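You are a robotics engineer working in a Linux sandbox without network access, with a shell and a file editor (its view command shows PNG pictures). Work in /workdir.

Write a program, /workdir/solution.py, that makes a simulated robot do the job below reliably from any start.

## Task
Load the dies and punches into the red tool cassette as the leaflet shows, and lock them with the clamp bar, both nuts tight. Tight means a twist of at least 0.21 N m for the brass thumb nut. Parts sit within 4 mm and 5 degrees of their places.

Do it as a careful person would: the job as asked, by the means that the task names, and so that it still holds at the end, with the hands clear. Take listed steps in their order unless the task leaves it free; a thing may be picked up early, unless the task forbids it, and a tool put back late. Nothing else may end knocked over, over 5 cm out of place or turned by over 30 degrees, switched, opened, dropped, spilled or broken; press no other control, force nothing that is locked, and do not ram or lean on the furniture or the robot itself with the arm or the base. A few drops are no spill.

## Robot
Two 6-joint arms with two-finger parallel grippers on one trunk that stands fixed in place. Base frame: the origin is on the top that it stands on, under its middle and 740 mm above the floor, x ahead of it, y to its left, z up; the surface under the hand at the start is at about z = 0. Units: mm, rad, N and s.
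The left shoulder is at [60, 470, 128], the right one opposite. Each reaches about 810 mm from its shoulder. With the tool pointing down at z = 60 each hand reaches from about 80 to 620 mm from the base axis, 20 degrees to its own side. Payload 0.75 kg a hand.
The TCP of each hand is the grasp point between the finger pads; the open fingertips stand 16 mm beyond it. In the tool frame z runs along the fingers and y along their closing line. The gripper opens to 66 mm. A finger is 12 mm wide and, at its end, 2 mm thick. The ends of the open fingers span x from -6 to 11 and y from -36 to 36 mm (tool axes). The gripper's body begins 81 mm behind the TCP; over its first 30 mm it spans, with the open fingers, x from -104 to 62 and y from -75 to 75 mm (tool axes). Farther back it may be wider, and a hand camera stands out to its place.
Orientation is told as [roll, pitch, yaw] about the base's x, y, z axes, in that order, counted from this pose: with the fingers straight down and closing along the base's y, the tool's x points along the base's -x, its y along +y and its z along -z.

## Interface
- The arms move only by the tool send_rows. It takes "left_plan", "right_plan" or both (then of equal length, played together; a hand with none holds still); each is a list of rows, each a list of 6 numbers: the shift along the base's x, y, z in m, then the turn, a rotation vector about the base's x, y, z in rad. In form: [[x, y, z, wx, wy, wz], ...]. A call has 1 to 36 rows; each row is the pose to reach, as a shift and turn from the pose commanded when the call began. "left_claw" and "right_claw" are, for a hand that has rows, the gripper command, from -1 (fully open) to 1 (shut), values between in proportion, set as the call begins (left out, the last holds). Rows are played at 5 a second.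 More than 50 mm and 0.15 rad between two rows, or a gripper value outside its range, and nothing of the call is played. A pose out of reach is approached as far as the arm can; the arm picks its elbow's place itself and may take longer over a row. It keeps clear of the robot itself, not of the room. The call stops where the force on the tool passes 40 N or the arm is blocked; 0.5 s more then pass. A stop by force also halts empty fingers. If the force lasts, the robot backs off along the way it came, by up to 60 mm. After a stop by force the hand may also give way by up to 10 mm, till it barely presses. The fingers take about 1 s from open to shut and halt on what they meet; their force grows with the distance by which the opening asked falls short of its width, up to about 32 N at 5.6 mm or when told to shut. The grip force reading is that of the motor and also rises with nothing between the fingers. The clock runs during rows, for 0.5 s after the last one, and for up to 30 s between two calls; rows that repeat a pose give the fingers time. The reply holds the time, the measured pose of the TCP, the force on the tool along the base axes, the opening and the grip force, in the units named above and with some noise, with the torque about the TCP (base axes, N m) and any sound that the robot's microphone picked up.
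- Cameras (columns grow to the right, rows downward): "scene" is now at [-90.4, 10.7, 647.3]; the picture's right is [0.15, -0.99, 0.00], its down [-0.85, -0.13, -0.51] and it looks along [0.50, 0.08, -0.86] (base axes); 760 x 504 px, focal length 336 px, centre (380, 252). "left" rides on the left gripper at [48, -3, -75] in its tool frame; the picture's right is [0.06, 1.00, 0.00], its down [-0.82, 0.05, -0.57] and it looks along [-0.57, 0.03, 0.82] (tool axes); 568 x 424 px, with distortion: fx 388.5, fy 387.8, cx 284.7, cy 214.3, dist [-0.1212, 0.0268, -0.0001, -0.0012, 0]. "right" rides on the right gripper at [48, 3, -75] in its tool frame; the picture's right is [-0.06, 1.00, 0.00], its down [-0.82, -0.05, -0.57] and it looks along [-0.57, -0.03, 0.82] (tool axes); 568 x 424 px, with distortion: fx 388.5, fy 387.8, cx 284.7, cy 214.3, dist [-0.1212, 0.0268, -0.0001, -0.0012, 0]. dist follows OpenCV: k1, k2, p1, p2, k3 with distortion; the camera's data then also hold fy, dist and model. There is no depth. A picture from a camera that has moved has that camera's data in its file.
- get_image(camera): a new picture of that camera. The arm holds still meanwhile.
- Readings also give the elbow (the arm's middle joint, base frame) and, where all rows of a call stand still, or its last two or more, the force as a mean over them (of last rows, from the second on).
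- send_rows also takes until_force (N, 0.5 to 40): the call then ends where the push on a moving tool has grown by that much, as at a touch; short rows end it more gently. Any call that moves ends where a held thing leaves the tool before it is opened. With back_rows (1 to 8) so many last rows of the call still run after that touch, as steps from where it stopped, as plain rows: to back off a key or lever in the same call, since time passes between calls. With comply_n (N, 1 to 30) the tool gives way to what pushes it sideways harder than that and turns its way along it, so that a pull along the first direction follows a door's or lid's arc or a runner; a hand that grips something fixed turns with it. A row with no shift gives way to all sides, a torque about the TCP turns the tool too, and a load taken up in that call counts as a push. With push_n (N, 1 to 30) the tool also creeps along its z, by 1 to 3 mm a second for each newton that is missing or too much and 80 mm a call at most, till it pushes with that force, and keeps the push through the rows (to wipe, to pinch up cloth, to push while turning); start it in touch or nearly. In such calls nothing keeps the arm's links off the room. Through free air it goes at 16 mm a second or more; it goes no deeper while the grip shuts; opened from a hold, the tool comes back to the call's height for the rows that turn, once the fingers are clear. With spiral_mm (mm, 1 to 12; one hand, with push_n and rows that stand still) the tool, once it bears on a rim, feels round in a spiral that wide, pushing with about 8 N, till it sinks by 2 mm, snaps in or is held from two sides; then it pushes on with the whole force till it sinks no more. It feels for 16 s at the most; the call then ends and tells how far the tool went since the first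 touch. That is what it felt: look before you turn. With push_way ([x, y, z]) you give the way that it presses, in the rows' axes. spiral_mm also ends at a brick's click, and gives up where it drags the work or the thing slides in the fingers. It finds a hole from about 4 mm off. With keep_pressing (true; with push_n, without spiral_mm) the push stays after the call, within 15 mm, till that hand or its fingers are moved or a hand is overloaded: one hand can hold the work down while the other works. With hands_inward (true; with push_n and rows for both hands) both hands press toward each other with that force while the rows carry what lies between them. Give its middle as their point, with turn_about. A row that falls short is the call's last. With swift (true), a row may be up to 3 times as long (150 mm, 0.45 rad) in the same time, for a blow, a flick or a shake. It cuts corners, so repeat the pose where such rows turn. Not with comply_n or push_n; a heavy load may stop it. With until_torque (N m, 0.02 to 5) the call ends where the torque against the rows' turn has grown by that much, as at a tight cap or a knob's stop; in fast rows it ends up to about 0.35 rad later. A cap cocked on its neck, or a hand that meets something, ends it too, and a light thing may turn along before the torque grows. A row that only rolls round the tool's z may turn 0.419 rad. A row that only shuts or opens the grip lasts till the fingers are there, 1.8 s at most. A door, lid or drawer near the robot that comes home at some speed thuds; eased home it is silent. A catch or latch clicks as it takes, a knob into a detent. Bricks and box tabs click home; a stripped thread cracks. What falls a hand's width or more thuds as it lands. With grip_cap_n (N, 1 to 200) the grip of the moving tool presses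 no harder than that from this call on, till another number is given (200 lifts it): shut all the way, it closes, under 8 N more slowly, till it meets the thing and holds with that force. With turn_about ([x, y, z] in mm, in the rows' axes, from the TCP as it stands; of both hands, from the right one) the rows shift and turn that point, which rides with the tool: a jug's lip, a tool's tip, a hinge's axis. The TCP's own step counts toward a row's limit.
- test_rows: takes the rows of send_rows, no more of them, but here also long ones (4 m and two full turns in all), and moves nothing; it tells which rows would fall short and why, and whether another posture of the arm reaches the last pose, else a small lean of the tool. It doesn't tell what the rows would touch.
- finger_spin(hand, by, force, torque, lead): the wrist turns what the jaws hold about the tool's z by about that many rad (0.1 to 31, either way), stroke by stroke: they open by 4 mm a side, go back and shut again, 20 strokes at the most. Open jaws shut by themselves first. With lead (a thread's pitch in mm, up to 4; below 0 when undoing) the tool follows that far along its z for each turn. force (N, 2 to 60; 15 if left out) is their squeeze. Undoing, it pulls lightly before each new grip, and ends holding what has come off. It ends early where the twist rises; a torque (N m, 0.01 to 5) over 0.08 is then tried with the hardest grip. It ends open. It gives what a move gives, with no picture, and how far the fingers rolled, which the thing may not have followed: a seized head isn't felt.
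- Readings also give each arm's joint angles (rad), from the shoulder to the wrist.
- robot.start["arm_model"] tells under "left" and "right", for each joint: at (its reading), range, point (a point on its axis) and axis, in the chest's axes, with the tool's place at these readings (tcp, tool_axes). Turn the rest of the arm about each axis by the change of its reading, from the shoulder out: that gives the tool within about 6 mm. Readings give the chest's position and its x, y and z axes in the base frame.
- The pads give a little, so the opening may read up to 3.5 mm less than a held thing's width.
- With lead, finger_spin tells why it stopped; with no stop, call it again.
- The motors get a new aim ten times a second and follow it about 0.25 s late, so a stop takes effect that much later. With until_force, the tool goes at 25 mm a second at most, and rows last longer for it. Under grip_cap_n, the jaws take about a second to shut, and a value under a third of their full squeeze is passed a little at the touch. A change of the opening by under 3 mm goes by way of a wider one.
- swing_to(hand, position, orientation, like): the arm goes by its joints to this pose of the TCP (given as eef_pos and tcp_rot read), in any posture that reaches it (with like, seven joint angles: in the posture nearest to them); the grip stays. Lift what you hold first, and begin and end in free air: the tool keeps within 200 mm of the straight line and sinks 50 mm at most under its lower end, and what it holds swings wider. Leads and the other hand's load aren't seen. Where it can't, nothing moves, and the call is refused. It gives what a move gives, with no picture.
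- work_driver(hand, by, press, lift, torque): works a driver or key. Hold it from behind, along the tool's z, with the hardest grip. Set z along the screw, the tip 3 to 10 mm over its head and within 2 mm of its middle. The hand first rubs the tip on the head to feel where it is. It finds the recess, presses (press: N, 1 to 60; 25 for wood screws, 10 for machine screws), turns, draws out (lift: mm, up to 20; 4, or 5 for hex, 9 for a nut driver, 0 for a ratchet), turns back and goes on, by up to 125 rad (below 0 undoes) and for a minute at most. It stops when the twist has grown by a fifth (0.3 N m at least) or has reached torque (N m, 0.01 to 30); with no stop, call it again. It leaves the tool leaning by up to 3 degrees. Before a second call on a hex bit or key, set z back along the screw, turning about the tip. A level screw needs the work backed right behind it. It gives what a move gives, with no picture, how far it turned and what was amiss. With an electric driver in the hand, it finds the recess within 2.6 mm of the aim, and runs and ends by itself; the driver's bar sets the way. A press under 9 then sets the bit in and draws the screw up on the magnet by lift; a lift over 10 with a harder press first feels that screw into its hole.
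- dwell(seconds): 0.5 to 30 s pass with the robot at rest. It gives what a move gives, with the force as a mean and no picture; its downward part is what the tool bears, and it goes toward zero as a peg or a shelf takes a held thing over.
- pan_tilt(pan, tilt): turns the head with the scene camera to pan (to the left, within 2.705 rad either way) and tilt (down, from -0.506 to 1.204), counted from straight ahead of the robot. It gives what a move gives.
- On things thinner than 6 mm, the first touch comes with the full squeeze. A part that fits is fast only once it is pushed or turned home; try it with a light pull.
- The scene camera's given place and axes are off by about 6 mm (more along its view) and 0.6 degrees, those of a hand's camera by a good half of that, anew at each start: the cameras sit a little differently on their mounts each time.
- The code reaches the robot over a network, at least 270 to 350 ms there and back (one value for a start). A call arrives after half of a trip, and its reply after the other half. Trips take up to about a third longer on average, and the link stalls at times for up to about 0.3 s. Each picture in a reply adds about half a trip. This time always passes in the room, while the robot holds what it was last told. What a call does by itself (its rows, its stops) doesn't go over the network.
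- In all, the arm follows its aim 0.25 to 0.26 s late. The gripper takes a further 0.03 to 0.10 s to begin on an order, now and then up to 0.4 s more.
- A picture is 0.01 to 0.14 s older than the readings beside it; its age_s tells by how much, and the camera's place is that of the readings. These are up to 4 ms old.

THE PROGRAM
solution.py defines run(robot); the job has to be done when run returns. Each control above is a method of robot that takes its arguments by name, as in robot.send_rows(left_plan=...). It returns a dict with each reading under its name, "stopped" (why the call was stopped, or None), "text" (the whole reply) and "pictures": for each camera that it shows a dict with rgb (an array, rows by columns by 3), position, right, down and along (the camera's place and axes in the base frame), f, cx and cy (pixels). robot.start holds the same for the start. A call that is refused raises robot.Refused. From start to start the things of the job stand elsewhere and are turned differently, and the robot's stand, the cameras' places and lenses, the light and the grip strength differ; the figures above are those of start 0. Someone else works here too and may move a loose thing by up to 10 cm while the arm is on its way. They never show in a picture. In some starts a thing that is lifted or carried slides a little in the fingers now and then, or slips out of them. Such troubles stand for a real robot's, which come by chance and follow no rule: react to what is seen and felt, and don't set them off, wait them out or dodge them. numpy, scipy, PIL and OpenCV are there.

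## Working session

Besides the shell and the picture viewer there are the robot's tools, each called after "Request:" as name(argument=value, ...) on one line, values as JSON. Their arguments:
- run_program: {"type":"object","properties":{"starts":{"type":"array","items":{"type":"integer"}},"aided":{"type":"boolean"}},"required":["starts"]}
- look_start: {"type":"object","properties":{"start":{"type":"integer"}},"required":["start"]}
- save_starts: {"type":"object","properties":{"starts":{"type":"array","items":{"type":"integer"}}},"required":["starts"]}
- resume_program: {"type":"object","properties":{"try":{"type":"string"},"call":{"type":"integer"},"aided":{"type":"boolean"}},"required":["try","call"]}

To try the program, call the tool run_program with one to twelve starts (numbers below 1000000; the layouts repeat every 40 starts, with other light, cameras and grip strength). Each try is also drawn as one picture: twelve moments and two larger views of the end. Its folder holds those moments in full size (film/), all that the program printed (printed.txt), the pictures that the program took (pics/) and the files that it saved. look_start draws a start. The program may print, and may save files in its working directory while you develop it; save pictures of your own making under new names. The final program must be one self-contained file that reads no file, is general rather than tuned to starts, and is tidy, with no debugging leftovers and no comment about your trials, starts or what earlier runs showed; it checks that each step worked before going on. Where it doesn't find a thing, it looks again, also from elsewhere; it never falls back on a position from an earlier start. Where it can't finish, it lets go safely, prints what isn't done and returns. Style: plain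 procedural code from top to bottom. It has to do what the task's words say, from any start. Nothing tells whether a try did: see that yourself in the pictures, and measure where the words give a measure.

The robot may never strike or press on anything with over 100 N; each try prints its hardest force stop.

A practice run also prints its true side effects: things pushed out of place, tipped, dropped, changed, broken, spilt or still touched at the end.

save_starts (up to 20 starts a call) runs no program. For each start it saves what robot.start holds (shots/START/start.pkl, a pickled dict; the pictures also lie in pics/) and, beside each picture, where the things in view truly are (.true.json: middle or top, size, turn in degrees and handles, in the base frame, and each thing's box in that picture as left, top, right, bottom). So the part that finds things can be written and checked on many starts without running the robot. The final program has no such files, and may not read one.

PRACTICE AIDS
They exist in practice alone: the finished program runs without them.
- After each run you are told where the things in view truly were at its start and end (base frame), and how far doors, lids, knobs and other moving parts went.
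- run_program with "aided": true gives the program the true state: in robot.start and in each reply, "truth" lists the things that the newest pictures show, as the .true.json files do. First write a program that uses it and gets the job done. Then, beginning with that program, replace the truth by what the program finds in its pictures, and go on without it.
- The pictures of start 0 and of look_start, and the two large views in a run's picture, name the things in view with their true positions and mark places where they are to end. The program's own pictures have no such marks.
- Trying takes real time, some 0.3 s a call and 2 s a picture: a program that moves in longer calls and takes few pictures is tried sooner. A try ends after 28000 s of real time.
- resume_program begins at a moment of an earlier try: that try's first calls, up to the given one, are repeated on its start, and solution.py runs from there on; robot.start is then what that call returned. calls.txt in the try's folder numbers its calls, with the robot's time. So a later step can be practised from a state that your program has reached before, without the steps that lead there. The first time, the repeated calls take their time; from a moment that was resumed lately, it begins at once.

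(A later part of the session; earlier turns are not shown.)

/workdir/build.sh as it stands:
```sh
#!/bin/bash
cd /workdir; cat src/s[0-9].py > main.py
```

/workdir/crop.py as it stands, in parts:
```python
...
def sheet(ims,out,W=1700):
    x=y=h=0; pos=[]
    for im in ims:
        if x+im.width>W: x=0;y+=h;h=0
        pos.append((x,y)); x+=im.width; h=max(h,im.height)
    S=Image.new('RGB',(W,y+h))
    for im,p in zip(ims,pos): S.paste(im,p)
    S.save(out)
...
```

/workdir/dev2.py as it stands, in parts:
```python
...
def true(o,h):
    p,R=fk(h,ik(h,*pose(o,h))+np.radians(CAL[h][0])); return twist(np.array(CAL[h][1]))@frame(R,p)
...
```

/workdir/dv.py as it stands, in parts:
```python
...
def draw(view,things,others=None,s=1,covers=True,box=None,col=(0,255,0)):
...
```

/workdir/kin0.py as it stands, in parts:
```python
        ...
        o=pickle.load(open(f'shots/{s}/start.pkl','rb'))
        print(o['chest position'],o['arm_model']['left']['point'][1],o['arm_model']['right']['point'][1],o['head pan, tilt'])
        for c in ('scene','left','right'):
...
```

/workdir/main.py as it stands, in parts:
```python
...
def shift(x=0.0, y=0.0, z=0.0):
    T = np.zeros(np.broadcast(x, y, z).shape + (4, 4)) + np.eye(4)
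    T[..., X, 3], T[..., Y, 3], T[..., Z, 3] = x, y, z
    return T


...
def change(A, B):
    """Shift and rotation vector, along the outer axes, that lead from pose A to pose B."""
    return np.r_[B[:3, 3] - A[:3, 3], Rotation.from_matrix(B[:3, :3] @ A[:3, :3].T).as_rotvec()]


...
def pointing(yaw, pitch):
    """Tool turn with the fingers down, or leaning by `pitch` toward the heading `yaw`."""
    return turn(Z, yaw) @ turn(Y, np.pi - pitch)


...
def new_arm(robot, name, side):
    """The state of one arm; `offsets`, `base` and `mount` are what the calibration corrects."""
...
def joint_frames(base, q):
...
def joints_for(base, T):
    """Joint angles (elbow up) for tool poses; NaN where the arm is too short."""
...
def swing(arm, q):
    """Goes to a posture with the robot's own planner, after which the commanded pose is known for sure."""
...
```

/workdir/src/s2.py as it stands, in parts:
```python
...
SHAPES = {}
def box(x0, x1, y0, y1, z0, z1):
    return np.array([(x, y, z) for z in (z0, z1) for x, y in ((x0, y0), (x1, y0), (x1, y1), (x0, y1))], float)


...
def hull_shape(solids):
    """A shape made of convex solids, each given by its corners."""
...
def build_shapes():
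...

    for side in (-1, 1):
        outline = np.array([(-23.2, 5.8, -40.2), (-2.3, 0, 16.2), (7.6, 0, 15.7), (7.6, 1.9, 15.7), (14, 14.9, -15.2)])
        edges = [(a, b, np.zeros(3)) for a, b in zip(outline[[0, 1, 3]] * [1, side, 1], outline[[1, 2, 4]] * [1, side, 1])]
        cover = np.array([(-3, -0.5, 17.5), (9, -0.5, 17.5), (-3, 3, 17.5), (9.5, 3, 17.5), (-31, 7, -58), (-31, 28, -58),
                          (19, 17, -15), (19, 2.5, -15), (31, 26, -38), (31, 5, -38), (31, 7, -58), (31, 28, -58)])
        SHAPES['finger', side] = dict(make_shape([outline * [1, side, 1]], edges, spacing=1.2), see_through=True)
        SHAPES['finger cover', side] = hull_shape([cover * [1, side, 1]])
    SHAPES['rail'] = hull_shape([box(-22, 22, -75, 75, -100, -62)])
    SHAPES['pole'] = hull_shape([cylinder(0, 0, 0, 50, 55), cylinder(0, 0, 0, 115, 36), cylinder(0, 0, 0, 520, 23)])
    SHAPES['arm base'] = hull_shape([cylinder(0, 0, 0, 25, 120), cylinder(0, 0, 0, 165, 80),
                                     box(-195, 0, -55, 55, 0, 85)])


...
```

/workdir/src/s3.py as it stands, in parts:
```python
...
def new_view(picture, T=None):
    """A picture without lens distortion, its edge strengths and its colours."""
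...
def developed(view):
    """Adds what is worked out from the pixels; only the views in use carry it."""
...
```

```bash
cd /workdir; cat src/s3.py; cat dv.py; cat t1.py
```

```text
# ---------------------------------------------------------------------------------------------- vision

HUES = np.radians([-150, 178, 150, 62, 3])
ON_TABLE = np.array([12, 12, 0.4, 0.004, 0.004, 0.3])
ANY_WAY = np.array([12, 12, 8, 0.25, 0.25, 0.3])


def new_view(picture, T=None):
    """A picture without lens distortion, its edge strengths and its colours."""
    image, f, c = picture['rgb'].astype(np.float32), picture['f'], np.array([picture['cx'], picture['cy']])
    valid = np.ones(image.shape[:2], np.float32)
    if 'dist' in picture:
        K = np.array([[f, 0, c[0]], [0, picture['fy'], c[1]], [0, 0, 1]])
        c = np.array([310.0, 230.0])
        maps = cv2.initUndistortRectifyMap(K, np.array(picture['dist']), np.diag([-1.0, -1, 1]),
                                           np.array([[f, 0, c[0]], [0, f, c[1]], [0, 0, 1]]), (620, 460), cv2.CV_32F)
        image = cv2.remap(image, *maps, cv2.INTER_CUBIC, borderMode=cv2.BORDER_REPLICATE).clip(0, 255)
        valid = cv2.remap(valid, *maps, cv2.INTER_NEAREST)
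    if T is None:
        u, _, v = np.linalg.svd(np.c_[picture['right'], picture['down'], picture['along']])
        T = frame(u @ v, picture['position'])
    valid = cv2.erode(valid, np.ones((7, 7)), borderValue=0) > 0
    return dict(image=image.round().astype(np.uint8), valid=valid, f=f, c=c, T=T, covers=[])


def developed(view):
    """Adds what is worked out from the pixels; only the views in use carry it."""
    if 'edges' in view:
        return view
    smooth = cv2.GaussianBlur(view['image'].astype(np.float32), (0, 0), 0.7)
    gx, gy = (cv2.Scharr(np.sqrt(smooth + 8), cv2.CV_32F, *order) / 32 for order in ((1, 0), (0, 1)))
    edges = cv2.merge([(gx * gx).sum(2), (gx * gy).sum(2), (gy * gy).sum(2)])
    noise = np.percentile((edges[..., 0] + edges[..., 2])[view['valid']][::7], 40)
    r, g, b = cv2.split(np.log(smooth + 4))
    blueness, greenness, light = b - r, g - (r + b) / 2, (r + g + b) / 3
    table = view['valid'] & (blueness > 0.25) & (blueness < 0.75) & (np.abs(greenness) < 0.08) & (light > 3.2)
    blue, bright = (np.median(blueness[table]), np.median(light[table])) if table.mean() > 0.04 else (0.42, 4)
    other = np.maximum.reduce([(0.9 - blueness / blue) / 0.3, (blueness / blue - 1.35) / 0.4,
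                               (np.abs(greenness) - 0.06) / 0.1, (bright - light - 0.45) / 0.45]).clip(0, 1)
    hue, strength = np.arctan2(1.15 * greenness, blueness), np.hypot(1.15 * greenness, blueness)
    colours = [np.exp((np.cos(hue - h) - 1) / 0.08) * ((strength - least) / 0.2).clip(0, 1)
               for h, least in zip(HUES, (0.25, 0.3, 0.25, 0.12, 1.25 * blue))]
    colours.append(((light - bright - 0.3) / 0.3).clip(0, 1) * (strength < 0.3))
    view.update(edges=edges / (5 * noise + 0.0015), areas=(255 * np.array([other] + colours)).astype(np.uint8))
    return view


def project(view, points, T=None):
    Q = put(inv(view['T'] if T is None else T), points)
    return Q[..., :2] / np.maximum(Q[..., 2:], 1) * view['f'] + view['c']


def pixels(image, uv):
    """Row and column of the pixels nearest to uv, kept inside the picture."""
    return (np.clip(np.rint(uv[..., 1]), 0, image.shape[0] - 1).astype(int),
            np.clip(np.rint(uv[..., 0]), 0, image.shape[1] - 1).astype(int))


def on_level(view, uv, z):
    ray = np.r_[(uv - view['c']) / view['f'], 1] @ view['T'][:3, :3].T
    return view['T'][:3, 3] + ray * (z - view['T'][Z, 3]) / ray[Z]


def silhouette(view, things, margin=0):
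    """The pixels that things cover; what lies behind the camera is cut off."""
    mask = np.zeros(view['valid'].shape, np.uint8)
    for thing in things:
        for solid in thing['shape']['solids']:
            Q = put(inv(view['T']) @ thing['T'], solid)
            front, back = Q[Q[:, Z] > 3], Q[Q[:, Z] <= 3]
            if len(front):
                share = (front[:, None, Z:] - 3) / (front[:, None, Z:] - back[:, Z:])
                Q = np.r_[front, (front[:, None] + share * (back - front[:, None])).reshape(-1, 3)]
                uv = (Q[:, :2] / Q[:, 2:] * view['f'] + view['c']).clip(-30000, 30000)
                cv2.fillConvexPoly(mask, cv2.convexHull(np.rint(uv).astype(np.int32)), 1)
    return cv2.dilate(mask, np.ones((2 * margin + 1,) * 2)) > 0


def facing(shape, toward):
    """Weights of the sample points for unit directions toward the eye, before any is hidden."""
    slant = (shape['normals'] * toward).sum(-1)
    length = norm(np.cross(shape['along'], toward))
    outline = np.abs(slant) * norm(shape['along']) <= 0.131 * length
    return np.where(shape['clue'] < 0, outline * length / shape['spacing'], slant.clip(0))


def in_sight(view, shape, M, others):
    """Weights of a shape's sample points at the pose M in the camera; those that are not seen get none."""
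    eye = inv(M)[:3, 3]
    toward = eye - shape['points']
    Q = put(M, shape['points'])
    uv = Q[:, :2] / np.maximum(Q[:, 2:], 1) * view['f'] + view['c']
    fineness = np.minimum(shape['spacing'] * view['f'] / np.maximum(Q[:, Z], 1) / 3, 1)
    weights = facing(shape, toward / norm(toward)[:, None]) * view['valid'][pixels(view['valid'], uv)] * (Q[:, Z] > 20)
    weights *= np.where(shape['clue'] < 0, fineness, fineness ** 2)
    if shape.get('see_through'):
        return weights * (shape['clue'] < 0)
    middle = put(M, shape['centre'])
    for other, N in [(shape, M)] + [(o['shape'], inv(view['T']) @ o['T']) for o in others + view['covers']]:
        place = put(N, other['centre'])
        nearest = middle * np.clip(place @ middle / (middle @ middle), 0, 1)
        if norm(place - nearest) < shape['radius'] + other['radius']:
            seen = np.flatnonzero(weights)
            weights[seen[hidden_by(other, put(inv(N), Q[seen]), inv(N)[:3, 3])]] = 0
    return weights


def match_edges(view, shape, M, chosen, width):
    """For edge points: the offset (px) to the picture's edges, how well they are borne out, and the slope of
    the offset against a shift and turn of the shape about its origin, in camera axes."""
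    Q, along = put(M, shape['points'][chosen]), shape['along'][chosen] @ M[:3, :3].T
    ray = Q[:, :2] / Q[:, 2:]
    tangent = along[:, :2] - ray * along[:, 2:]
    normal = np.c_[-tangent[:, 1], tangent[:, 0]] / (norm(tangent)[:, None] + 1e-9)
    step = 0.75
    offsets = np.arange(-int(2.6 * width / step) - 2, int(2.6 * width / step) + 3) * step
    uv = ((ray * view['f'] + view['c'])[:, None] + offsets[:, None] * normal[:, None]).astype(np.float32)
    tensor = cv2.remap(developed(view)['edges'], uv, None, cv2.INTER_CUBIC)
    across = (tensor @ np.c_[normal[:, 0] ** 2, 2 * normal.prod(1), normal[:, 1] ** 2][..., None])[..., 0].clip(0)
    total = (tensor[..., 0] + tensor[..., 2]).clip(0)[:, 1:-1]
    a, b, c = np.sqrt(across[:, :-2]), np.sqrt(across[:, 1:-1]), np.sqrt(across[:, 2:])
    place = offsets[1:-1] + step * (0.5 * (a - c) / np.minimum(a - 2 * b + c, -1e-6)).clip(-0.5, 0.5)
    votes = ((b > a) & (b >= c)) * (b * b / (b * b + 1 + 5 * (total - b * b).clip(0))) * np.exp(-0.5 * (place / width) ** 2)
    support = votes.sum(1)
    slope = np.c_[normal, -(normal * ray).sum(1)] * view['f'] / Q[:, 2:]
    return ((votes * place).sum(1) / (support + 1e-9), support.clip(0, 1),
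            np.c_[slope, np.cross(Q - M[:3, 3], slope)])


def adjust(links, poses_at, spread, widths, x=None, drift=None, slack=0.35):
    """Fits parameters x to the pictures.  Each link is (view, shape, things that may hide it); poses_at(x) gives
    the pose of each link's shape in its camera, from which it may drift by about `slack` mm on its own."""
    x = np.zeros(len(spread)) if x is None else x.copy()
    drift = np.zeros((len(links), 6)) if drift is None else drift.copy()
    stiffness = np.diag((slack * np.array([1, 1, 1.5, 0.006, 0.006, 0.006])) ** -2.0)
    for count, width in enumerate(widths):
        poses = poses_at(x)
        if count % 4 == 0:
            moved = np.array([poses_at(x + step) for step in np.eye(len(x)) * 1e-5])
            spin = moved[..., :3, :3] @ np.swapaxes(poses[:, :3, :3], 1, 2)
            slopes = np.concatenate([(moved - poses)[..., :3, 3], spin[..., [2, 0, 1], [1, 2, 0]]], -1) / 1e-5
            weights = [in_sight(view, shape, changed(M, d), others) * (shape['clue'] < 0)
                       for (view, shape, others), M, d in zip(links, poses, drift)]
        A, g, kept = np.diag(spread ** -2.0), -x / spread ** 2, []
        for i, (view, shape, _) in enumerate(links):
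            chosen, H, b, J = np.flatnonzero(weights[i] > 0.1), np.zeros((6, 6)), np.zeros(6), slopes[:, i].T
            if len(chosen):
                offset, support, slope = match_edges(view, shape, changed(poses[i], drift[i]), chosen, width)
                weighted = slope.T * weights[i][chosen] * support / (support + 0.15) / (2 * width ** 2)
                H = weighted @ slope
                b = weighted @ offset * 1.3 + H @ drift[i]
            K = inv(H + stiffness)
            A += J.T @ (H - H @ K @ H) @ J
            g += J.T @ (b - H @ K @ b)
            kept.append((K, H @ J, b))
        step = np.linalg.solve(A, g)
        x += step
        drift = np.array([K @ (b - HJ @ step) for K, HJ, b in kept])
    return x, [changed(M, d) for M, d in zip(poses_at(x), drift)], inv(A)


def agreement(view, shape, M, others):
    """Weight seen and weight borne out, for the edges, the area and the colour of a shape."""
    weights, clue = in_sight(view, shape, M, others), shape['clue']
    borne = np.zeros(len(weights))
    chosen = np.flatnonzero((weights > 0) & (clue < 0))
    if len(chosen):
        size = 0.3 * view['f'] / norm(put(M, shape['centre']))
        borne[chosen] = match_edges(view, shape, M, chosen, np.hypot(0.7, size))[1]
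    chosen = np.flatnonzero((weights > 0) & (clue >= 0))
    where = pixels(view['valid'], project(view, shape['points'][chosen], inv(M)))
    borne[chosen] = developed(view)['areas'][(clue[chosen] - OUTLINE, *where)] / 255
    return np.array([(weights[part].sum(), weights[part] @ borne[part])
                     for part in (clue < 0, clue == OUTLINE, clue > OUTLINE)])


def fit(thing, views, others, spread, widths=(4, 3, 2, 1.5, 1, 0.8, 0.8)):
    """The thing moved to where it suits the views best, with its score and the share of its edges borne out."""
    shape, cameras = thing['shape'], inv(np.array([view['T'] for view in views]))
    middle = thing['T'] @ shift(*shape['centre'])

    def pose_at(x):
        return changed(middle, x) @ shift(*-shape['centre'])

    x, poses, doubt = adjust([(view, shape, others) for view in views], lambda x: cameras @ pose_at(x), spread, widths)
    seen, borne = sum(agreement(view, shape, M, others) for view, M in zip(views, poses)).T
    score = (borne - seen * [0.3, 0.45, 0.3]) @ [1, 0.8, 3 if shape.get('family') in ('die', 'punch') else 0.8]
    return dict(thing, T=pose_at(x), score=score, seen=seen[0], shares=borne / (seen + 1e-6), doubt=doubt)


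def clue_maps(view, known, reach):
    """Evidence at half size for edges of eight directions within `reach` px, for area and for each colour.
    Where known things are seen, only colours and what cannot be their own edges count."""
    edges, taken = developed(view)['edges'], silhouette(view, known, 2)
    usable = view['valid'] & ~silhouette(view, view['covers'], 2)
    size = 2 * int(reach / 2) + 1
    maps = []
    for a in np.arange(8) * np.pi / 8:
        across = edges @ np.float32([np.cos(a) ** 2, np.sin(2 * a), np.sin(a) ** 2])
        strength = across / (across + 1 + 5 * (edges[..., 0] + edges[..., 2] - across))
        maps.append(cv2.GaussianBlur(cv2.dilate(strength, np.ones((size, size))), (0, 0), reach / 2) - 0.45)
    areas = view['areas'] / np.float32(255)
    maps += [(areas[0] - 0.45) * 0.8 * ~taken] + [(colour - 0.25) * 2 * ~taken for colour in areas[1:]]
    return np.array([(m * usable)[::2, ::2] for m in maps], np.float32)


def clue_of(shape, chosen, M):
    """For sample points at the pose M in the camera, the clue map that speaks for each."""
    Q, along = put(M, shape['points'][chosen]), shape['along'][chosen] @ M[:3, :3].T
    tangent = along[:, :2] - Q[:, :2] / Q[:, 2:] * along[:, 2:]
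    direction = np.rint(np.arctan2(tangent[:, 0], -tangent[:, 1]) * 8 / np.pi).astype(int) % 8
    return np.where(shape['clue'][chosen] < 0, direction, shape['clue'][chosen])


def sphere_points(count):
    z, a = 1 - (2 * np.arange(count) + 1) / count, np.arange(count) * np.pi * (3 - 5 ** 0.5)
    return np.c_[np.sqrt(1 - z * z) * np.cos(a), np.sqrt(1 - z * z) * np.sin(a), z]


DIRECTIONS = sphere_points(400)


def seen_along(shape, direction):
    """Every other sample point that is seen from about this direction, and its weight."""
    index = int(np.argmax(DIRECTIONS @ direction))
    table = shape.setdefault('table', {})
    if index not in table:
        weights = facing(shape, DIRECTIONS[index])
        weights[1::2] = 0
        chosen = np.flatnonzero(weights > 0.25)
        chosen = chosen[~hidden_by(shape, shape['points'][chosen], shape['centre'] + 400 * DIRECTIONS[index])]
        table[index] = chosen, weights[chosen].astype(np.float32)
    return table[index]


def attitudes(shape, any_way):
    """Turns in which a shape may rest on a flat top, or else turns of all sorts."""
    tilts = shape['rests']
    if any_way:
        ups = sphere_points(150)
        ups = ups[ups[:, X] >= 0] if not shape.get('ear') else ups
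        tilts = [turn(Y, -np.arccos(z)) @ turn(Z, -np.arctan2(y, x)) for x, y, z in ups]
    step = 6 if shape['family'] == 'bar' else 15 if any_way else 10
    found = []
    for tilt in tilts:
        level = abs(tilt[Z, Z]) > 0.999 and not shape.get('ear')
        span = (step if shape['family'] == 'nut' else 180) if level else 360
        found += list(turn(Z, np.radians(np.arange(0, span, step))) @ tilt)
    return found


def search(kinds, spot, views, known, floors, any_way=False):
    """The best-fitting things of these kinds within about 30 mm of a spot, best first."""
    radius = max(SHAPES[kind]['radius'] for kind in kinds)
    cell = 3.0 if radius < 100 else 5.0
    play, half = 11, 12 + int(radius / cell) + 1
    levels = np.arange(int((max(floors) + min(2 * radius, 160)) / cell) + 2)
    z, x, y = np.meshgrid(levels, *[np.arange(-half, half + 1)] * 2, indexing='ij')
    grid = np.stack([x, y, z], -1) * cell + [*spot[:2], 0]
    volumes = []
    for view in views:
        scale = view['f'] / norm(view['T'][:3, 3] - spot)
        maps = clue_maps(view, known, max(0.7 * cell * scale, 1.5)) * min(scale, 1)
        volume = maps[(slice(None), *pixels(maps[0], project(view, grid) / 2))]
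        volumes.append(sliding_window_view(volume, (2 * play + 1,) * 2, (2, 3)))
    guesses = []
    for kind in kinds:
        shape = SHAPES[kind]
        for R, floor in ((R, floor) for R in attitudes(shape, any_way) for floor in floors):
            T = shift(*spot[:2] - put(R, shape['centre'])[:2], floor - put(R, shape['corners'])[:, Z].min()) @ R
            score = 0
            for view, volume in zip(views, volumes):
                M = inv(view['T']) @ T
                chosen, weights = seen_along(shape, inv(M)[:3, 3] - shape['centre'])
                x, y, z = np.rint((put(T, shape['points'][chosen]) - [*spot[:2], 0]) / cell).astype(int).T
                windows = volume[clue_of(shape, chosen, M), z.clip(0, levels[-1]), x + half - play, y + half - play]
                score = score + weights @ windows.reshape(len(chosen), -1)
            best = np.array(divmod(int(score.argmax()), 2 * play + 1)) - play
            guesses.append((score.max(), new_thing(kind, shift(*best * cell) @ T)))
    picked = []
    for _, guess in sorted(guesses, key=lambda g: -g[0])[:400]:
        same = [p for p in picked if p['kind'] == guess['kind']]
        if len(picked) < 16 and len(same) < (8 if any_way else 5) and all(apart(guess, p) > 9 for p in same):
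            picked.append(guess)
    spread = ANY_WAY if any_way else ON_TABLE
    return sorted((fit(guess, views, known, spread) for guess in picked), key=lambda thing: -thing['score'])


def twins(shape):
    """The turns that leave a shape looking the same."""
    count = 1 if shape.get('ear') else 24 if shape['family'] == 'nut' else 2
    return turn(Z, np.arange(count) * 2 * np.pi / count)


def apart(a, b):
    """How far the corners of a thing lie, at the most, from those of the same thing at another pose."""
    corners = a['shape']['corners']
    return norm(put(a['T'] @ twins(a['shape']), corners) - put(b['T'], corners)).max(1).min()


"""dev helpers: drawing, truth"""
from main import *
import main,pickle,time
from PIL import Image
from crop import sheet
np.set_printoptions(precision=2,suppress=True,linewidth=180)
def draw(view,things,others=None,s=1,covers=True,box=None,col=(0,255,0)):
    im=(255*(view['image']/255.)**.6).astype(np.uint8)
    if covers and view['covers']:
        m=silhouette(view,view['covers']).astype(np.uint8); im[(m-cv2.erode(m,np.ones((3,3))))>0]=(255,0,255)
    im=cv2.resize(im,None,fx=s,fy=s,interpolation=cv2.INTER_CUBIC)
    for t in things:
        if 'points' not in t['shape']: continue
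        w=in_sight(view,t['shape'],inv(view['T'])@t['T'],[o for o in (others or things) if o is not t and 'see_through' not in o['shape']]); k=(w>0)&(t['shape']['clue']<0)
        uv=(project(view,put(t['T'],t['shape']['points'][k]))+.5)*s-.5; im[pixels(im,uv)]=col
    I=Image.fromarray(im)
    return I.crop([int(v*s) for v in box]) if box is not None else I
def around(view,p,r=60):
    u=project(view,np.array(p,float)); k=r*view['f']/norm(view['T'][:3,3]-p); return (u[0]-k,u[1]-k,u[0]+k,u[1]+k),k
def patch(view,things,p,r=60,size=260):
    b,k=around(view,p,r); s=max(1,int(round(size/2/k))); return draw(view,things,s=min(s,5),box=b).resize((size,size))
KIND={'green-banded die':'green die','red-banded die':'red die','blue-banded die':'blue die','yellow-banded die':'yellow die','ear punch':'ear punch','orange-banded punch':'orange punch','blue-banded punch':'blue punch','clamp bar':'clamp bar','brass thumb nut':'nut'}
def desc(t):
    T=t['T']; return '%-12s c=%s tilt %5.1f yaw %6.1f'%(t['kind'],centre_of(t).round(1),np.degrees(np.arccos(np.clip(T[2,2],-1,1))),np.degrees(np.arctan2(T[1,0],T[0,0])))+(' score %.0f seen %.0f sh %s'%(t['score'],t['seen'],t['shares']) if 'score' in t else '')
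from dv import *
import dev2
t0=time.time(); build_shapes(); print(time.time()-t0,{k:(len(s.get('points',[])),s['planes'].shape) for k,s in SHAPES.items()})
ims=[]
for f,idx in (('runs/006_start0/log.pkl',(3,4,5,6,7,8)),('runs/008_start0/log.pkl',(1,2,4,5)),('runs/014_start21/log.pkl',(9,10))):
    L=pickle.load(open(f,'rb')); P=[]
    for n,k,o in L:
        if 'clock' in o: last=o
        if n=='get_image' and k['camera']=='left': P.append((last,o['pictures']['left']))
    for i in idx:
        last,p=P[i]
        class R: start=last
        a=new_arm(R,'left',1)
        if '014' not in f:
            c=dev2.CAL['left']; a['offsets']=np.radians(c[0])*[-1,1,1,-1,1,-1]; a['base']=twist(np.array(c[1]))@a['base']; a['mount']=a['mount']@twist(np.array(c[2]))
        T=tool(a); V=new_view(p,T@a['mount'])
        V['covers']=[new_thing(('finger cover',s),T@shift(y=s*a['opening']/2)) for s in (1,-1)]+[new_thing('rail',T)]
        th=[new_thing('cassette',shift(290.2,29.8)),new_thing('rack',shift(300.2,329.8))]+[new_thing(('finger',s),T@shift(y=s*a['opening']/2)) for s in (1,-1)]
        ims.append(draw(V,th).resize((465,345)))
sheet(ims,'pics/a.png',1860)
```

View /workdir/start0/pics/000_scene.png

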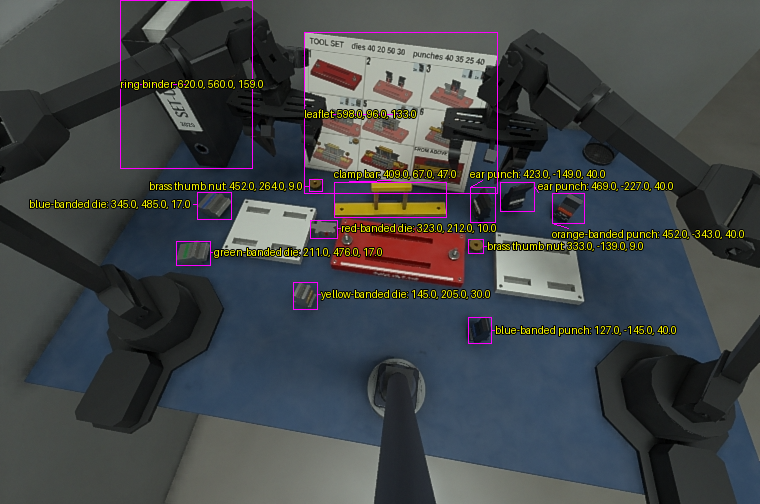

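```bash
cd /workdir; cat dev2.py | head -80; cat crop.py; ls runs; ls runs/014_start0 runs/014_start0/pics | head -60; cat old/* 2>/dev/null | wc -l; ls old
```

```text
from devlib import *
from vis0 import *
F=np.diag([-1.,-1,1])
CAL={'left':([-0.14,-0.11,-0.22,0.22,-1.85,-3.34],[-7.63,0.07,-0.35,-1.08e-3,3.07e-3,0.52e-3],[-6.25,-2.,-4.91,0.02/57,0.06/57,0]),
'right':([0.03,-0.21,-0.25,0.18,-1.57,0.93],[-6.59,-0.36,-0.68,-1.35e-3,6.22e-3,-0.56e-3],[-0.08,-2.39,3.08,0.64/57,0.03/57,0.05/57])}
def true(o,h):
    p,R=fk(h,ik(h,*pose(o,h))+np.radians(CAL[h][0])); return twist(np.array(CAL[h][1]))@frame(R,p)
def camera(o,h): return true(o,h)@frame(cam_R(h)@F,CAM_P[h])@twist(np.array(CAL[h][2]))
def toread(h,T):
    T=inv(twist(np.array(CAL[h][1])))@T; return fk(h,ik(h,T[:3,3],T[:3,:3])-np.radians(CAL[h][0]))
class D3(Dev2):
    def go(s,h,p,R,fix=0,step=30,claw=None,hold=2,rel=False,**k):
        pr,Rr=toread(h,frame(R,p)); 
        for it in range(fix+1):
            p0,R0=pose(s.last,h) if it or rel else s.cmd[h]
            d=pr-p0; w=Rot.from_matrix(Rr@R0.T).as_rotvec()
            n=int(max(1,np.ceil(np.linalg.norm(d)/step),np.ceil(np.linalg.norm(w)/0.12)))
            out=s.rows(h,d,w,n,hold,claw,**k); claw=None
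        T=true(out,h)
        print('   ->',np.round(p),'err',np.round(T[:3,3]-p,1),np.round(np.degrees(Rot.from_matrix(T[:3,:3]@R.T).as_rotvec()),1))
        return out
    def rows(s,h,d,w=(0,0,0),n=1,hold=2,claw=None,**k):
        rows=[list(map(float,np.r_[np.array(d)/1000,w]*(i+1)/n)) for i in range(n)]; rows+=[rows[-1]]*hold
        a={h+'_plan':rows}
        if claw is not None: a[h+'_claw']=claw
        out=s.call('send_rows',**a,**k); s.cmd[h]=(s.cmd[h][0]+d,rv(w)@s.cmd[h][1]); s.show(h,out); return out
    def show(s,h,out):
        ex=[l for l in out['text'].split('\n') if not l.startswith(('clock','left_','right_','chest','head','left joints','right joints'))]
        print(len(s.log)-1,out['clock'],h,np.round(true(out,h)[:3,3],1),'lag',np.round(pose(out,h)[0]-s.cmd[h][0],1),out['stopped'],out[h+'_wrist_force'],out[h+'_opening'],out[h+'_grip_force'],ex)
        s.save()
    def look(s,c):
        o=s.pic(c); s.save()
        for t in o.get('truth',[]):
            if t['name'] in s.watch: print('     truth',t['name'],t['centre'],t['yaw'],t['tilt'])
    watch=()
from PIL import Image, ImageDraw
def crop(f,b,s=4,g=0.55,rot=True):
    im=Image.open(f).convert('RGB')
    if rot: im=im.rotate(180)
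    im=im.crop(b); return im.resize((im.width*s,im.height*s),Image.BICUBIC).point(lambda v:int(255*(v/255)**g))
def sheet(ims,out,W=1700):
    x=y=h=0; pos=[]
    for im in ims:
        if x+im.width>W: x=0;y+=h;h=0
        pos.append((x,y)); x+=im.width; h=max(h,im.height)
    S=Image.new('RGB',(W,y+h))
    for im,p in zip(ims,pos): S.paste(im,p)
    S.save(out)
def plot(series,title='',W=480,H=330):
    import numpy as np
    im=Image.new('RGB',(W,H),'white'); d=ImageDraw.Draw(im); X=np.concatenate([s[0] for s in series]); Y=np.concatenate([s[1] for s in series])
    x0,x1,y0,y1=X.min(),X.max()+1e-9,Y.min(),Y.max()+1e-9
    f=lambda x,y:(40+(x-x0)/(x1-x0)*(W-50),H-20-(y-y0)/(y1-y0)*(H-35))
    for t in np.linspace(0,1,5):
        x,y=x0+t*(x1-x0),y0+t*(y1-y0); d.line([f(x,y0),f(x,y1)],fill='#ddd'); d.line([f(x0,y),f(x1,y)],fill='#ddd'); d.text((f(x,y0)[0]-15,H-15),f'{x:.3g}',fill='black'); d.text((2,f(x0,y)[1]-5),f'{y:.3g}',fill='black')
    for s in series:
        for x,y in zip(s[0],s[1]): u,v=f(x,y); r=s[3] if len(s)>3 else 2; d.ellipse([u-r,v-r,u+r,v+r],fill=s[2])
    d.text((W//2,2),title,fill='black'); return im
002_start1
004_start0
005_start0
006_start0
007_start0
008_start0
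009_start0
010_start0
011_start0
012_start0
013_start0
014_start0
014_start21
014_start26
014_start39
014_start5
014_start7
015_start0
015_start41
016_start0
017_start0
018_start0
019_start0
019_start41
020_start0
021_start0
022_start0
runs/014_start0:
calls.txt
film
film.png
log.pkl
pics
printed.txt
solution.py

runs/014_start0/pics:
000_left.json
000_left.png
000_right.json
000_right.png
000_scene.json
000_scene.png
005_scene.json
005_scene.png
007_scene.json
007_scene.png
010_left.json
010_left.png
012_left.json
012_left.png
018_left.json
018_left.png
020_left.json
020_left.png
025_left.json
025_left.png
031_left.json
031_left.png
033_left.json
033_left.png
036_left.json
036_left.png
044_left.json
044_left.png
051_left.json
051_left.png
057_left.json
057_left.png
063_left.json
063_left.png
070_left.json
070_left.png
074_right.json
074_right.png
077_right.json
077_right.png
082_right.json
082_right.png
085_right.json
085_right.png
089_right.json
089_right.png
094_right.json
094_right.png
097_right.json
097_right.png
0
```

```bash
cd /workdir; python3 -c "
import json
t=json.load(open('shots/5/pics/000_scene.true.json'))
print(t.keys())
for x in t['things']: print(x)
"; cat show_truth2.py
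```

```text
dict_keys(['time_s', 'things'])
{'name': 'green-banded die', 'centre': [406.0, 199.0, 30.0], 'size': [40.0, 36.0, 59.0], 'yaw': -177.0, 'tilt': 0, 'foot_top_z': [0.0, 59.0], 'box': [164, 254, 194, 286]}
{'name': 'red-banded die', 'centre': [188.0, 59.0, 30.0], 'size': [20.0, 36.0, 59.0], 'yaw': -80.0, 'tilt': 0, 'foot_top_z': [0.0, 59.0], 'box': [263, 322, 286, 349]}
{'name': 'blue-banded die', 'centre': [110.0, -44.0, 30.0], 'size': [50.0, 36.0, 59.0], 'yaw': 179.0, 'tilt': 0, 'foot_top_z': [0.0, 59.0], 'box': [329, 330, 357, 369]}
{'name': 'yellow-banded die', 'centre': [180.0, 167.0, 30.0], 'size': [30.0, 36.0, 59.0], 'yaw': 103.0, 'tilt': 0, 'foot_top_z': [0.0, 59.0], 'box': [198, 350, 231, 381]}
{'name': 'ear punch', 'centre': [444.0, -456.0, 14.0], 'size': [52.0, 36.0, 80.0], 'yaw': 67.0, 'tilt': 102, 'foot_top_z': [-12.0, 40.0], 'box': [432, 159, 457, 180]}
{'name': 'orange-banded punch', 'centre': [328.0, -529.0, 14.0], 'size': [35.0, 36.0, 80.0], 'yaw': 37.0, 'tilt': 102, 'foot_top_z': [-12.0, 40.0], 'box': [482, 178, 504, 203]}
{'name': 'blue-banded punch', 'centre': [309.0, -241.0, 26.0], 'size': [25.0, 36.0, 80.0], 'yaw': 88.0, 'tilt': 68, 'foot_top_z': [-1.0, 53.0], 'box': [375, 222, 410, 241]}
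{'name': 'ear punch', 'centre': [194.0, -102.0, 40.0], 'size': [52.0, 36.0, 80.0], 'yaw': -159.0, 'tilt': 0, 'foot_top_z': [0.0, 81.0], 'box': [339, 278, 366, 313]}
{'name': 'clamp bar', 'centre': [425.0, 24.0, 47.0], 'size': [270.0, 35.0, 94.0], 'yaw': 76.0, 'tilt': 0, 'foot_top_z': [0.0, 94.0], 'box': [201, 210, 325, 258]}
{'name': 'brass thumb nut', 'centre': [427.0, 255.0, 9.0], 'size': [30.0, 30.0, 17.0], 'yaw': -74.0, 'tilt': 0, 'foot_top_z': [0.0, 17.0], 'box': [146, 269, 163, 284]}
{'name': 'brass thumb nut', 'centre': [222.0, -536.0, 9.0], 'size': [30.0, 30.0, 17.0], 'yaw': 50.0, 'tilt': 0, 'foot_top_z': [0.0, 17.0], 'box': [515, 214, 530, 227]}
{'name': 'ring binder', 'centre': [620.0, 460.0, 159.0], 'size': [78.0, 285.0, 318.0], 'yaw': -88.0, 'tilt': 0, 'foot_top_z': [0.0, 318.0], 'box': [0, 142, 74, 304]}
import json,sys,collections
C=collections.Counter()
for s in range(40):
    th=json.load(open(f'shots/{s}/pics/000_scene.true.json'))['things']
    ly=[(t['name'],t['tilt'],t['centre'][2],t['centre'][:2]) for t in th if t.get('tilt',0)>0]
    n=len([t for t in th if 'die' in t['name'] or 'punch' in t['name'] or 'nut' in t['name'] or 'bar' in t['name']])
    bar=[t for t in th if t['name']=='clamp bar']
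    print(s,n,bar[0]['centre'][:2] if bar else None,bar[0]['yaw'] if bar else None,ly, [t['name'] for t in th if not ('die' in t['name'] or 'punch' in t['name'] or 'nut' in t['name'] or 'bar' in t['name'])])
    for t in th: C[(t['name'],tuple(t['size']),t['tilt'],t['centre'][2])]+=1
for k,v in sorted(C.items()): print(k,v)
```

```bash
cd /workdir; python3 - <<'E'
import re
s=open('src/s2.py').read()
s=s.replace("""    SHAPES['rail'] = hull_shape([box(-22, 22, -75, 75, -100, -62)])
""","")
open('src/s2.py','w').write(s)
E
./build.sh; cat > t2.py <<'E'
from dv import *
build_shapes()
ims=[]
for s in (0,5,21,39):
    L=pickle.load(open(f'runs/014_start{s}/log.pkl','rb'))
    P=[(i,o['pictures']['scene']) for i,(n,k,o) in enumerate(L) if n=='get_image' and k['camera']=='scene']
    print(s,[i for i,_ in P],[(n,k) for n,k,o in L[:5]] if s==0 else '')
    V=developed(new_view(P[0][1]))
    ims.append(draw(V,[]).resize((608,403)))
    A=V['areas']
    ims.append(Image.fromarray(A[0]).convert('RGB').resize((608,403)))
    pal=np.array([(255,0,0),(255,128,0),(255,255,0),(0,255,0),(0,80,255),(255,255,255)])
    ims.append(Image.fromarray((np.einsum('kij,kc->ijc',A[1:]/255.,pal)).clip(0,255).astype(np.uint8)).resize((608,403)))
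sheet(ims,'pics/a.png',1830)
E
python3 t2.py | cut -c1-1500
```

```text
0 [4, 6] [('start', {}), ('swing_to', {'hand': 'left', 'position': [250.00000000000009, 450.0, 279.99999999999994], 'orientation': [-9.450529659918854e-18, 0.0, 6.9007678246788406e-18], 'like': [0.10487693873023389, -0.5363426411313539, 0.0, 1.8931931653950789, -0.0, 1.7847421293260681, 0.1048769387302339]}), ('swing_to', {'hand': 'right', 'position': [250.00000000000009, -450.0, 279.99999999999994], 'orientation': [9.450529659918854e-18, 0.0, -6.9007678246788406e-18], 'like': [0.10487693873023389, -0.5363426411313539, 0.0, 1.8931931653950789, 0.0, 1.7847421293260681, 0.1048769387302339]}), ('pan_tilt', {'pan': 0, 'tilt': 1.05}), ('get_image', {'camera': 'scene'})]
5 [4, 6] 
21 [4, 6] 
39 [4, 6] 
```

View /workdir/pics/a.png

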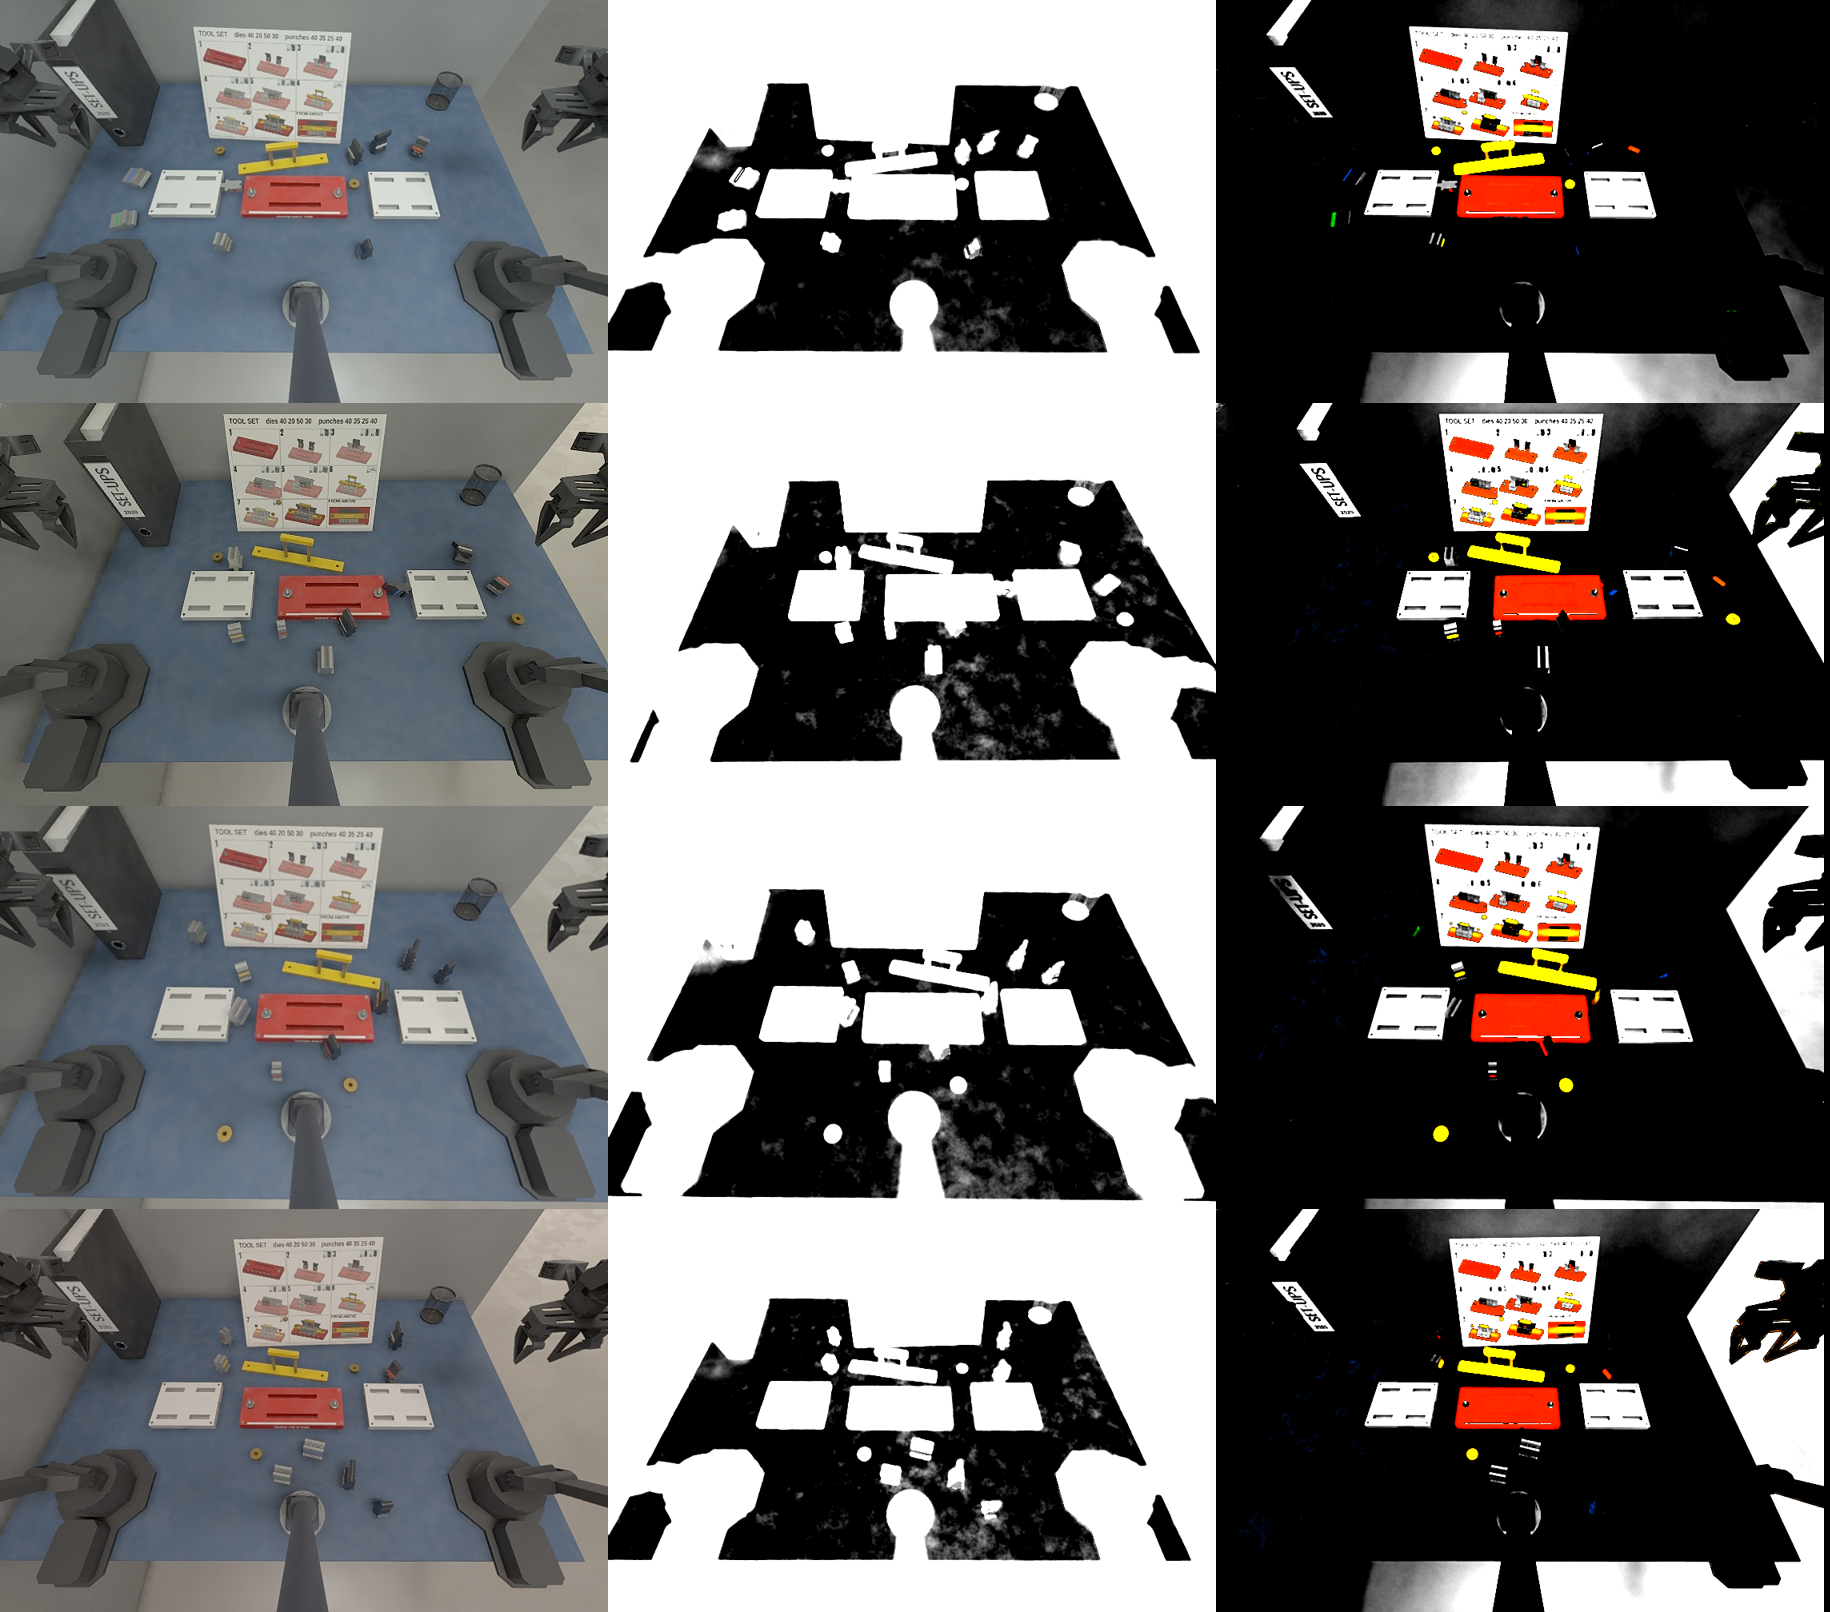

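```bash
cd /workdir; cat > t2.py <<'E'
from dv import *
build_shapes()
for s,(u,v) in ((21,(130,185)),(0,(135,195)),(39,(140,190)),(21,(460,400)),(39,(490,440))):
    L=pickle.load(open(f'runs/014_start{s}/log.pkl','rb'))
    V=developed(new_view(L[4][2]['pictures']['scene']))
    im=V['image'].astype(float); r,g,b=np.log(cv2.GaussianBlur(im,(0,0),1.5)+4).transpose(2,0,1)
    bl,li=b-r,(r+g+b)/3; t=(bl>.25)&(bl<.75)
    print(s,np.median(bl[t]).round(2),np.median(li[t]).round(2),bl[v-9:v+10:3,u],li[v-9:v+10:3,u],V['areas'][0][v-9:v+10:3,u])
print(L[3][2].keys()); print(L[3][2]['text']); print({k:(v if k!='rgb' else 0) for k,v in L[4][2]['pictures']['scene'].items()}); print(L[4][2].keys())
E
python3 t2.py | cut -c1-1500; cat devlib.py | sed -n 1,200p | grep -n "def \|class " 
```

```text
21 0.43 4.13 [0.52 0.56 0.56 0.54 0.51 0.54 0.55] [3.26 3.26 3.25 3.25 3.25 3.26 3.3 ] [215 244 242 239 240 241 226]
0 0.51 4.2 [0.6  0.57 0.58 0.62 0.63 0.6  0.6 ] [3.66 3.63 3.58 3.51 3.48 3.49 3.52] [ 54  66 103 142 151 152 132]
39 0.37 3.98 [0.47 0.44 0.44 0.47 0.43 0.44 0.44] [3.45 3.46 3.44 3.4  3.39 3.36 3.33] [ 45  49  48  80  74 103 117]
21 0.43 4.13 [0.42 0.43 0.42 0.41 0.41 0.41 0.4 ] [4.3  4.3  4.31 4.32 4.32 4.32 4.31] [0 0 0 0 0 0 0]
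39 0.37 3.98 [ 0.32  0.31  0.28  0.03 -0.15 -0.17 -0.18] [4.18 4.18 4.18 4.33 4.59 4.6  4.61] [ 22  60 105 255 255 255 255]
dict_keys(['stopped', 'text', 'clock', 'left_eef_pos', 'left_tcp_rot', 'left_wrist_force', 'left_ft_torque', 'left_opening', 'left_grip_force', 'left_joint angles', 'left_elbow', 'right_eef_pos', 'right_tcp_rot', 'right_wrist_force', 'right_ft_torque', 'right_opening', 'right_grip_force', 'right_joint angles', 'right_elbow', 'chest position', 'chest axes', 'head pan, tilt', 'truth', 'pictures'])
clock: 5.5
left_eef_pos: [252.1, 448.4, 276.4]
left_tcp_rot: [0.002, 0.019, 0.002]
left_wrist_force: [7.9, -1.9, 6.9]
left_ft_torque: [-0.06, 0.29, 0.0]
left_opening: 66.3
left_grip_force: 0.2
left_joint angles: [0.112, -0.518, 0.0, 1.895, 0.0, 1.785, 0.113]
left_elbow: [-35.1, 482.2, 419.1]
right_eef_pos: [253.2, -449.2, 276.5]
right_tcp_rot: [-0.001, 0.014, 0.0]
right_wrist_force: [8.1, 2.2, 4.6]
right_ft_torque: [0.07, -0.41, 0.0]
right_opening: 66.0
right_grip_force: 0.1
right_joint angles: [0.108, -0.518, 0.0, 1.894, 0.0, 1.78, 0.108]
right_elbow: [-36.1, -478.4, 420.2]
chest position: [0.1, -0.2, 128.1]
chest axes: [[1.0, 0.0, 0.0], [0.0, 1.0, 0.0], [0.0, 0.0, 1.0]]
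head pan, tilt: [0.0, 1.052]
{'position': array([-90.8,  -0.1, 646.1]), 'right': array([-0., -1.,  0.]), 'down': array([-0.87,  0.  , -0.5 ]), 'along': array([ 0.5 , -0.  , -0.87]), 'f': 327.3, 'cx': 380.0, 'cy': 252.0, 'age_s': 0.099, 'rgb': 0}
dict_keys(['stopped', 'text', 'taken', 'truth', 'pictures'])
5:def rot_of(rpy): return Rot.from_euler('xyz',rpy).as_matrix()@DOWN
6:def rpy_of(R): return Rot.from_matrix(R@DOWN).as_euler('xyz')
7:def pose(r,h): return np.array(r[h+'_eef_pos'],float), rot_of(r[h+'_tcp_rot'])
8:def ori(yaw,pitch=0,roll=0):
11:class Dev:
12:    def __init__(s,robot):
14:    def call(s,name,**k):
19:    def move(s,h,p,R,step=30,rstep=0.12,claw=None,hold=1,**k):
31:    def pic(s,c): return s.call('get_image',camera=c)
32:    def save(s,name='log.pkl'): pickle.dump(s.log,open(name,'wb'))
34:def Rx(a): c,s=np.cos(a),np.sin(a); return np.array([[1,0,0],[0,c,-s],[0,s,c]])
35:def Ry(a): c,s=np.cos(a),np.sin(a); return np.array([[c,0,s],[0,1,0],[-s,0,c]])
36:def Rz(a): c,s=np.cos(a),np.sin(a); return np.array([[c,-s,0],[s,c,0],[0,0,1]])
37:def fk(h,q):
44:def q_of(o,h): return np.array(o[h+'_joint angles'])[[0,1,3,4,5,6]]
45:def ik(h,p,R):
58:def reachable(h,p,R):
62:def cam_R(h):
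66:def view_pose(h,pt,dist,yaw,pitch,off=35):
71:class Dev2(Dev):
72:    def __init__(s,robot):
74:    def move(s,h,p,R,step=30,rstep=0.12,claw=None,hold=2,**k):
```

```bash
cd /workdir; cp solution.py old/sol_nut.py; cat > solution.py <<'E'
import sys; sys.path.insert(0,'/workdir')
from main import *
def run(robot):
    arm=new_arm(robot,'right',-1); left=new_arm(robot,'left',1)
    swing(left,joints_for(left['base'],shift(250,450,280)@pointing(0,0)))
    def test(qs):
        start = joint_frames(np.eye(4), arm['sent'])[-1]
        rows = [(change(start, T) / [1000, 1000, 1000, 1, 1, 1]).tolist() for T in joint_frames(np.eye(4), qs)[-1]]
        r=robot.test_rows(right_plan=rows); print('   ',r['text'][:420].replace('\n',' | '))
    for q5 in (1.3,1.6,1.8,2.0,2.15):
        q=np.array([0.3,-0.3,1.6,0,q5,0])
        try: swing(arm,q)
        except Exception as e: print(q5,e); continue
        print(q5,arm['read'].round(2))
        for s in (1,-1):
            test(np.array([q+[0,0,0,0,0,s*a] for a in np.linspace(0.1,3.1,31)]))
    print('q5 sweep'); q=np.array([0.3,-0.3,1.6,0,1.6,0]); swing(arm,q)
    test(np.array([q+[0,0,0,0,a,0] for a in np.linspace(0.05,0.8,16)]))
    print('elbow sweep'); q=np.array([0.3,-0.6,2.2,0,0.6,0]); swing(arm,q)
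    test(np.array([q+[0,0,a,0,0,0] for a in np.linspace(0.05,0.9,18)]))
    print({k:{j:v[j] for j in v} for k,v in robot.start['arm_model'].items()}['right'])
E
```

```text
(no output)
```

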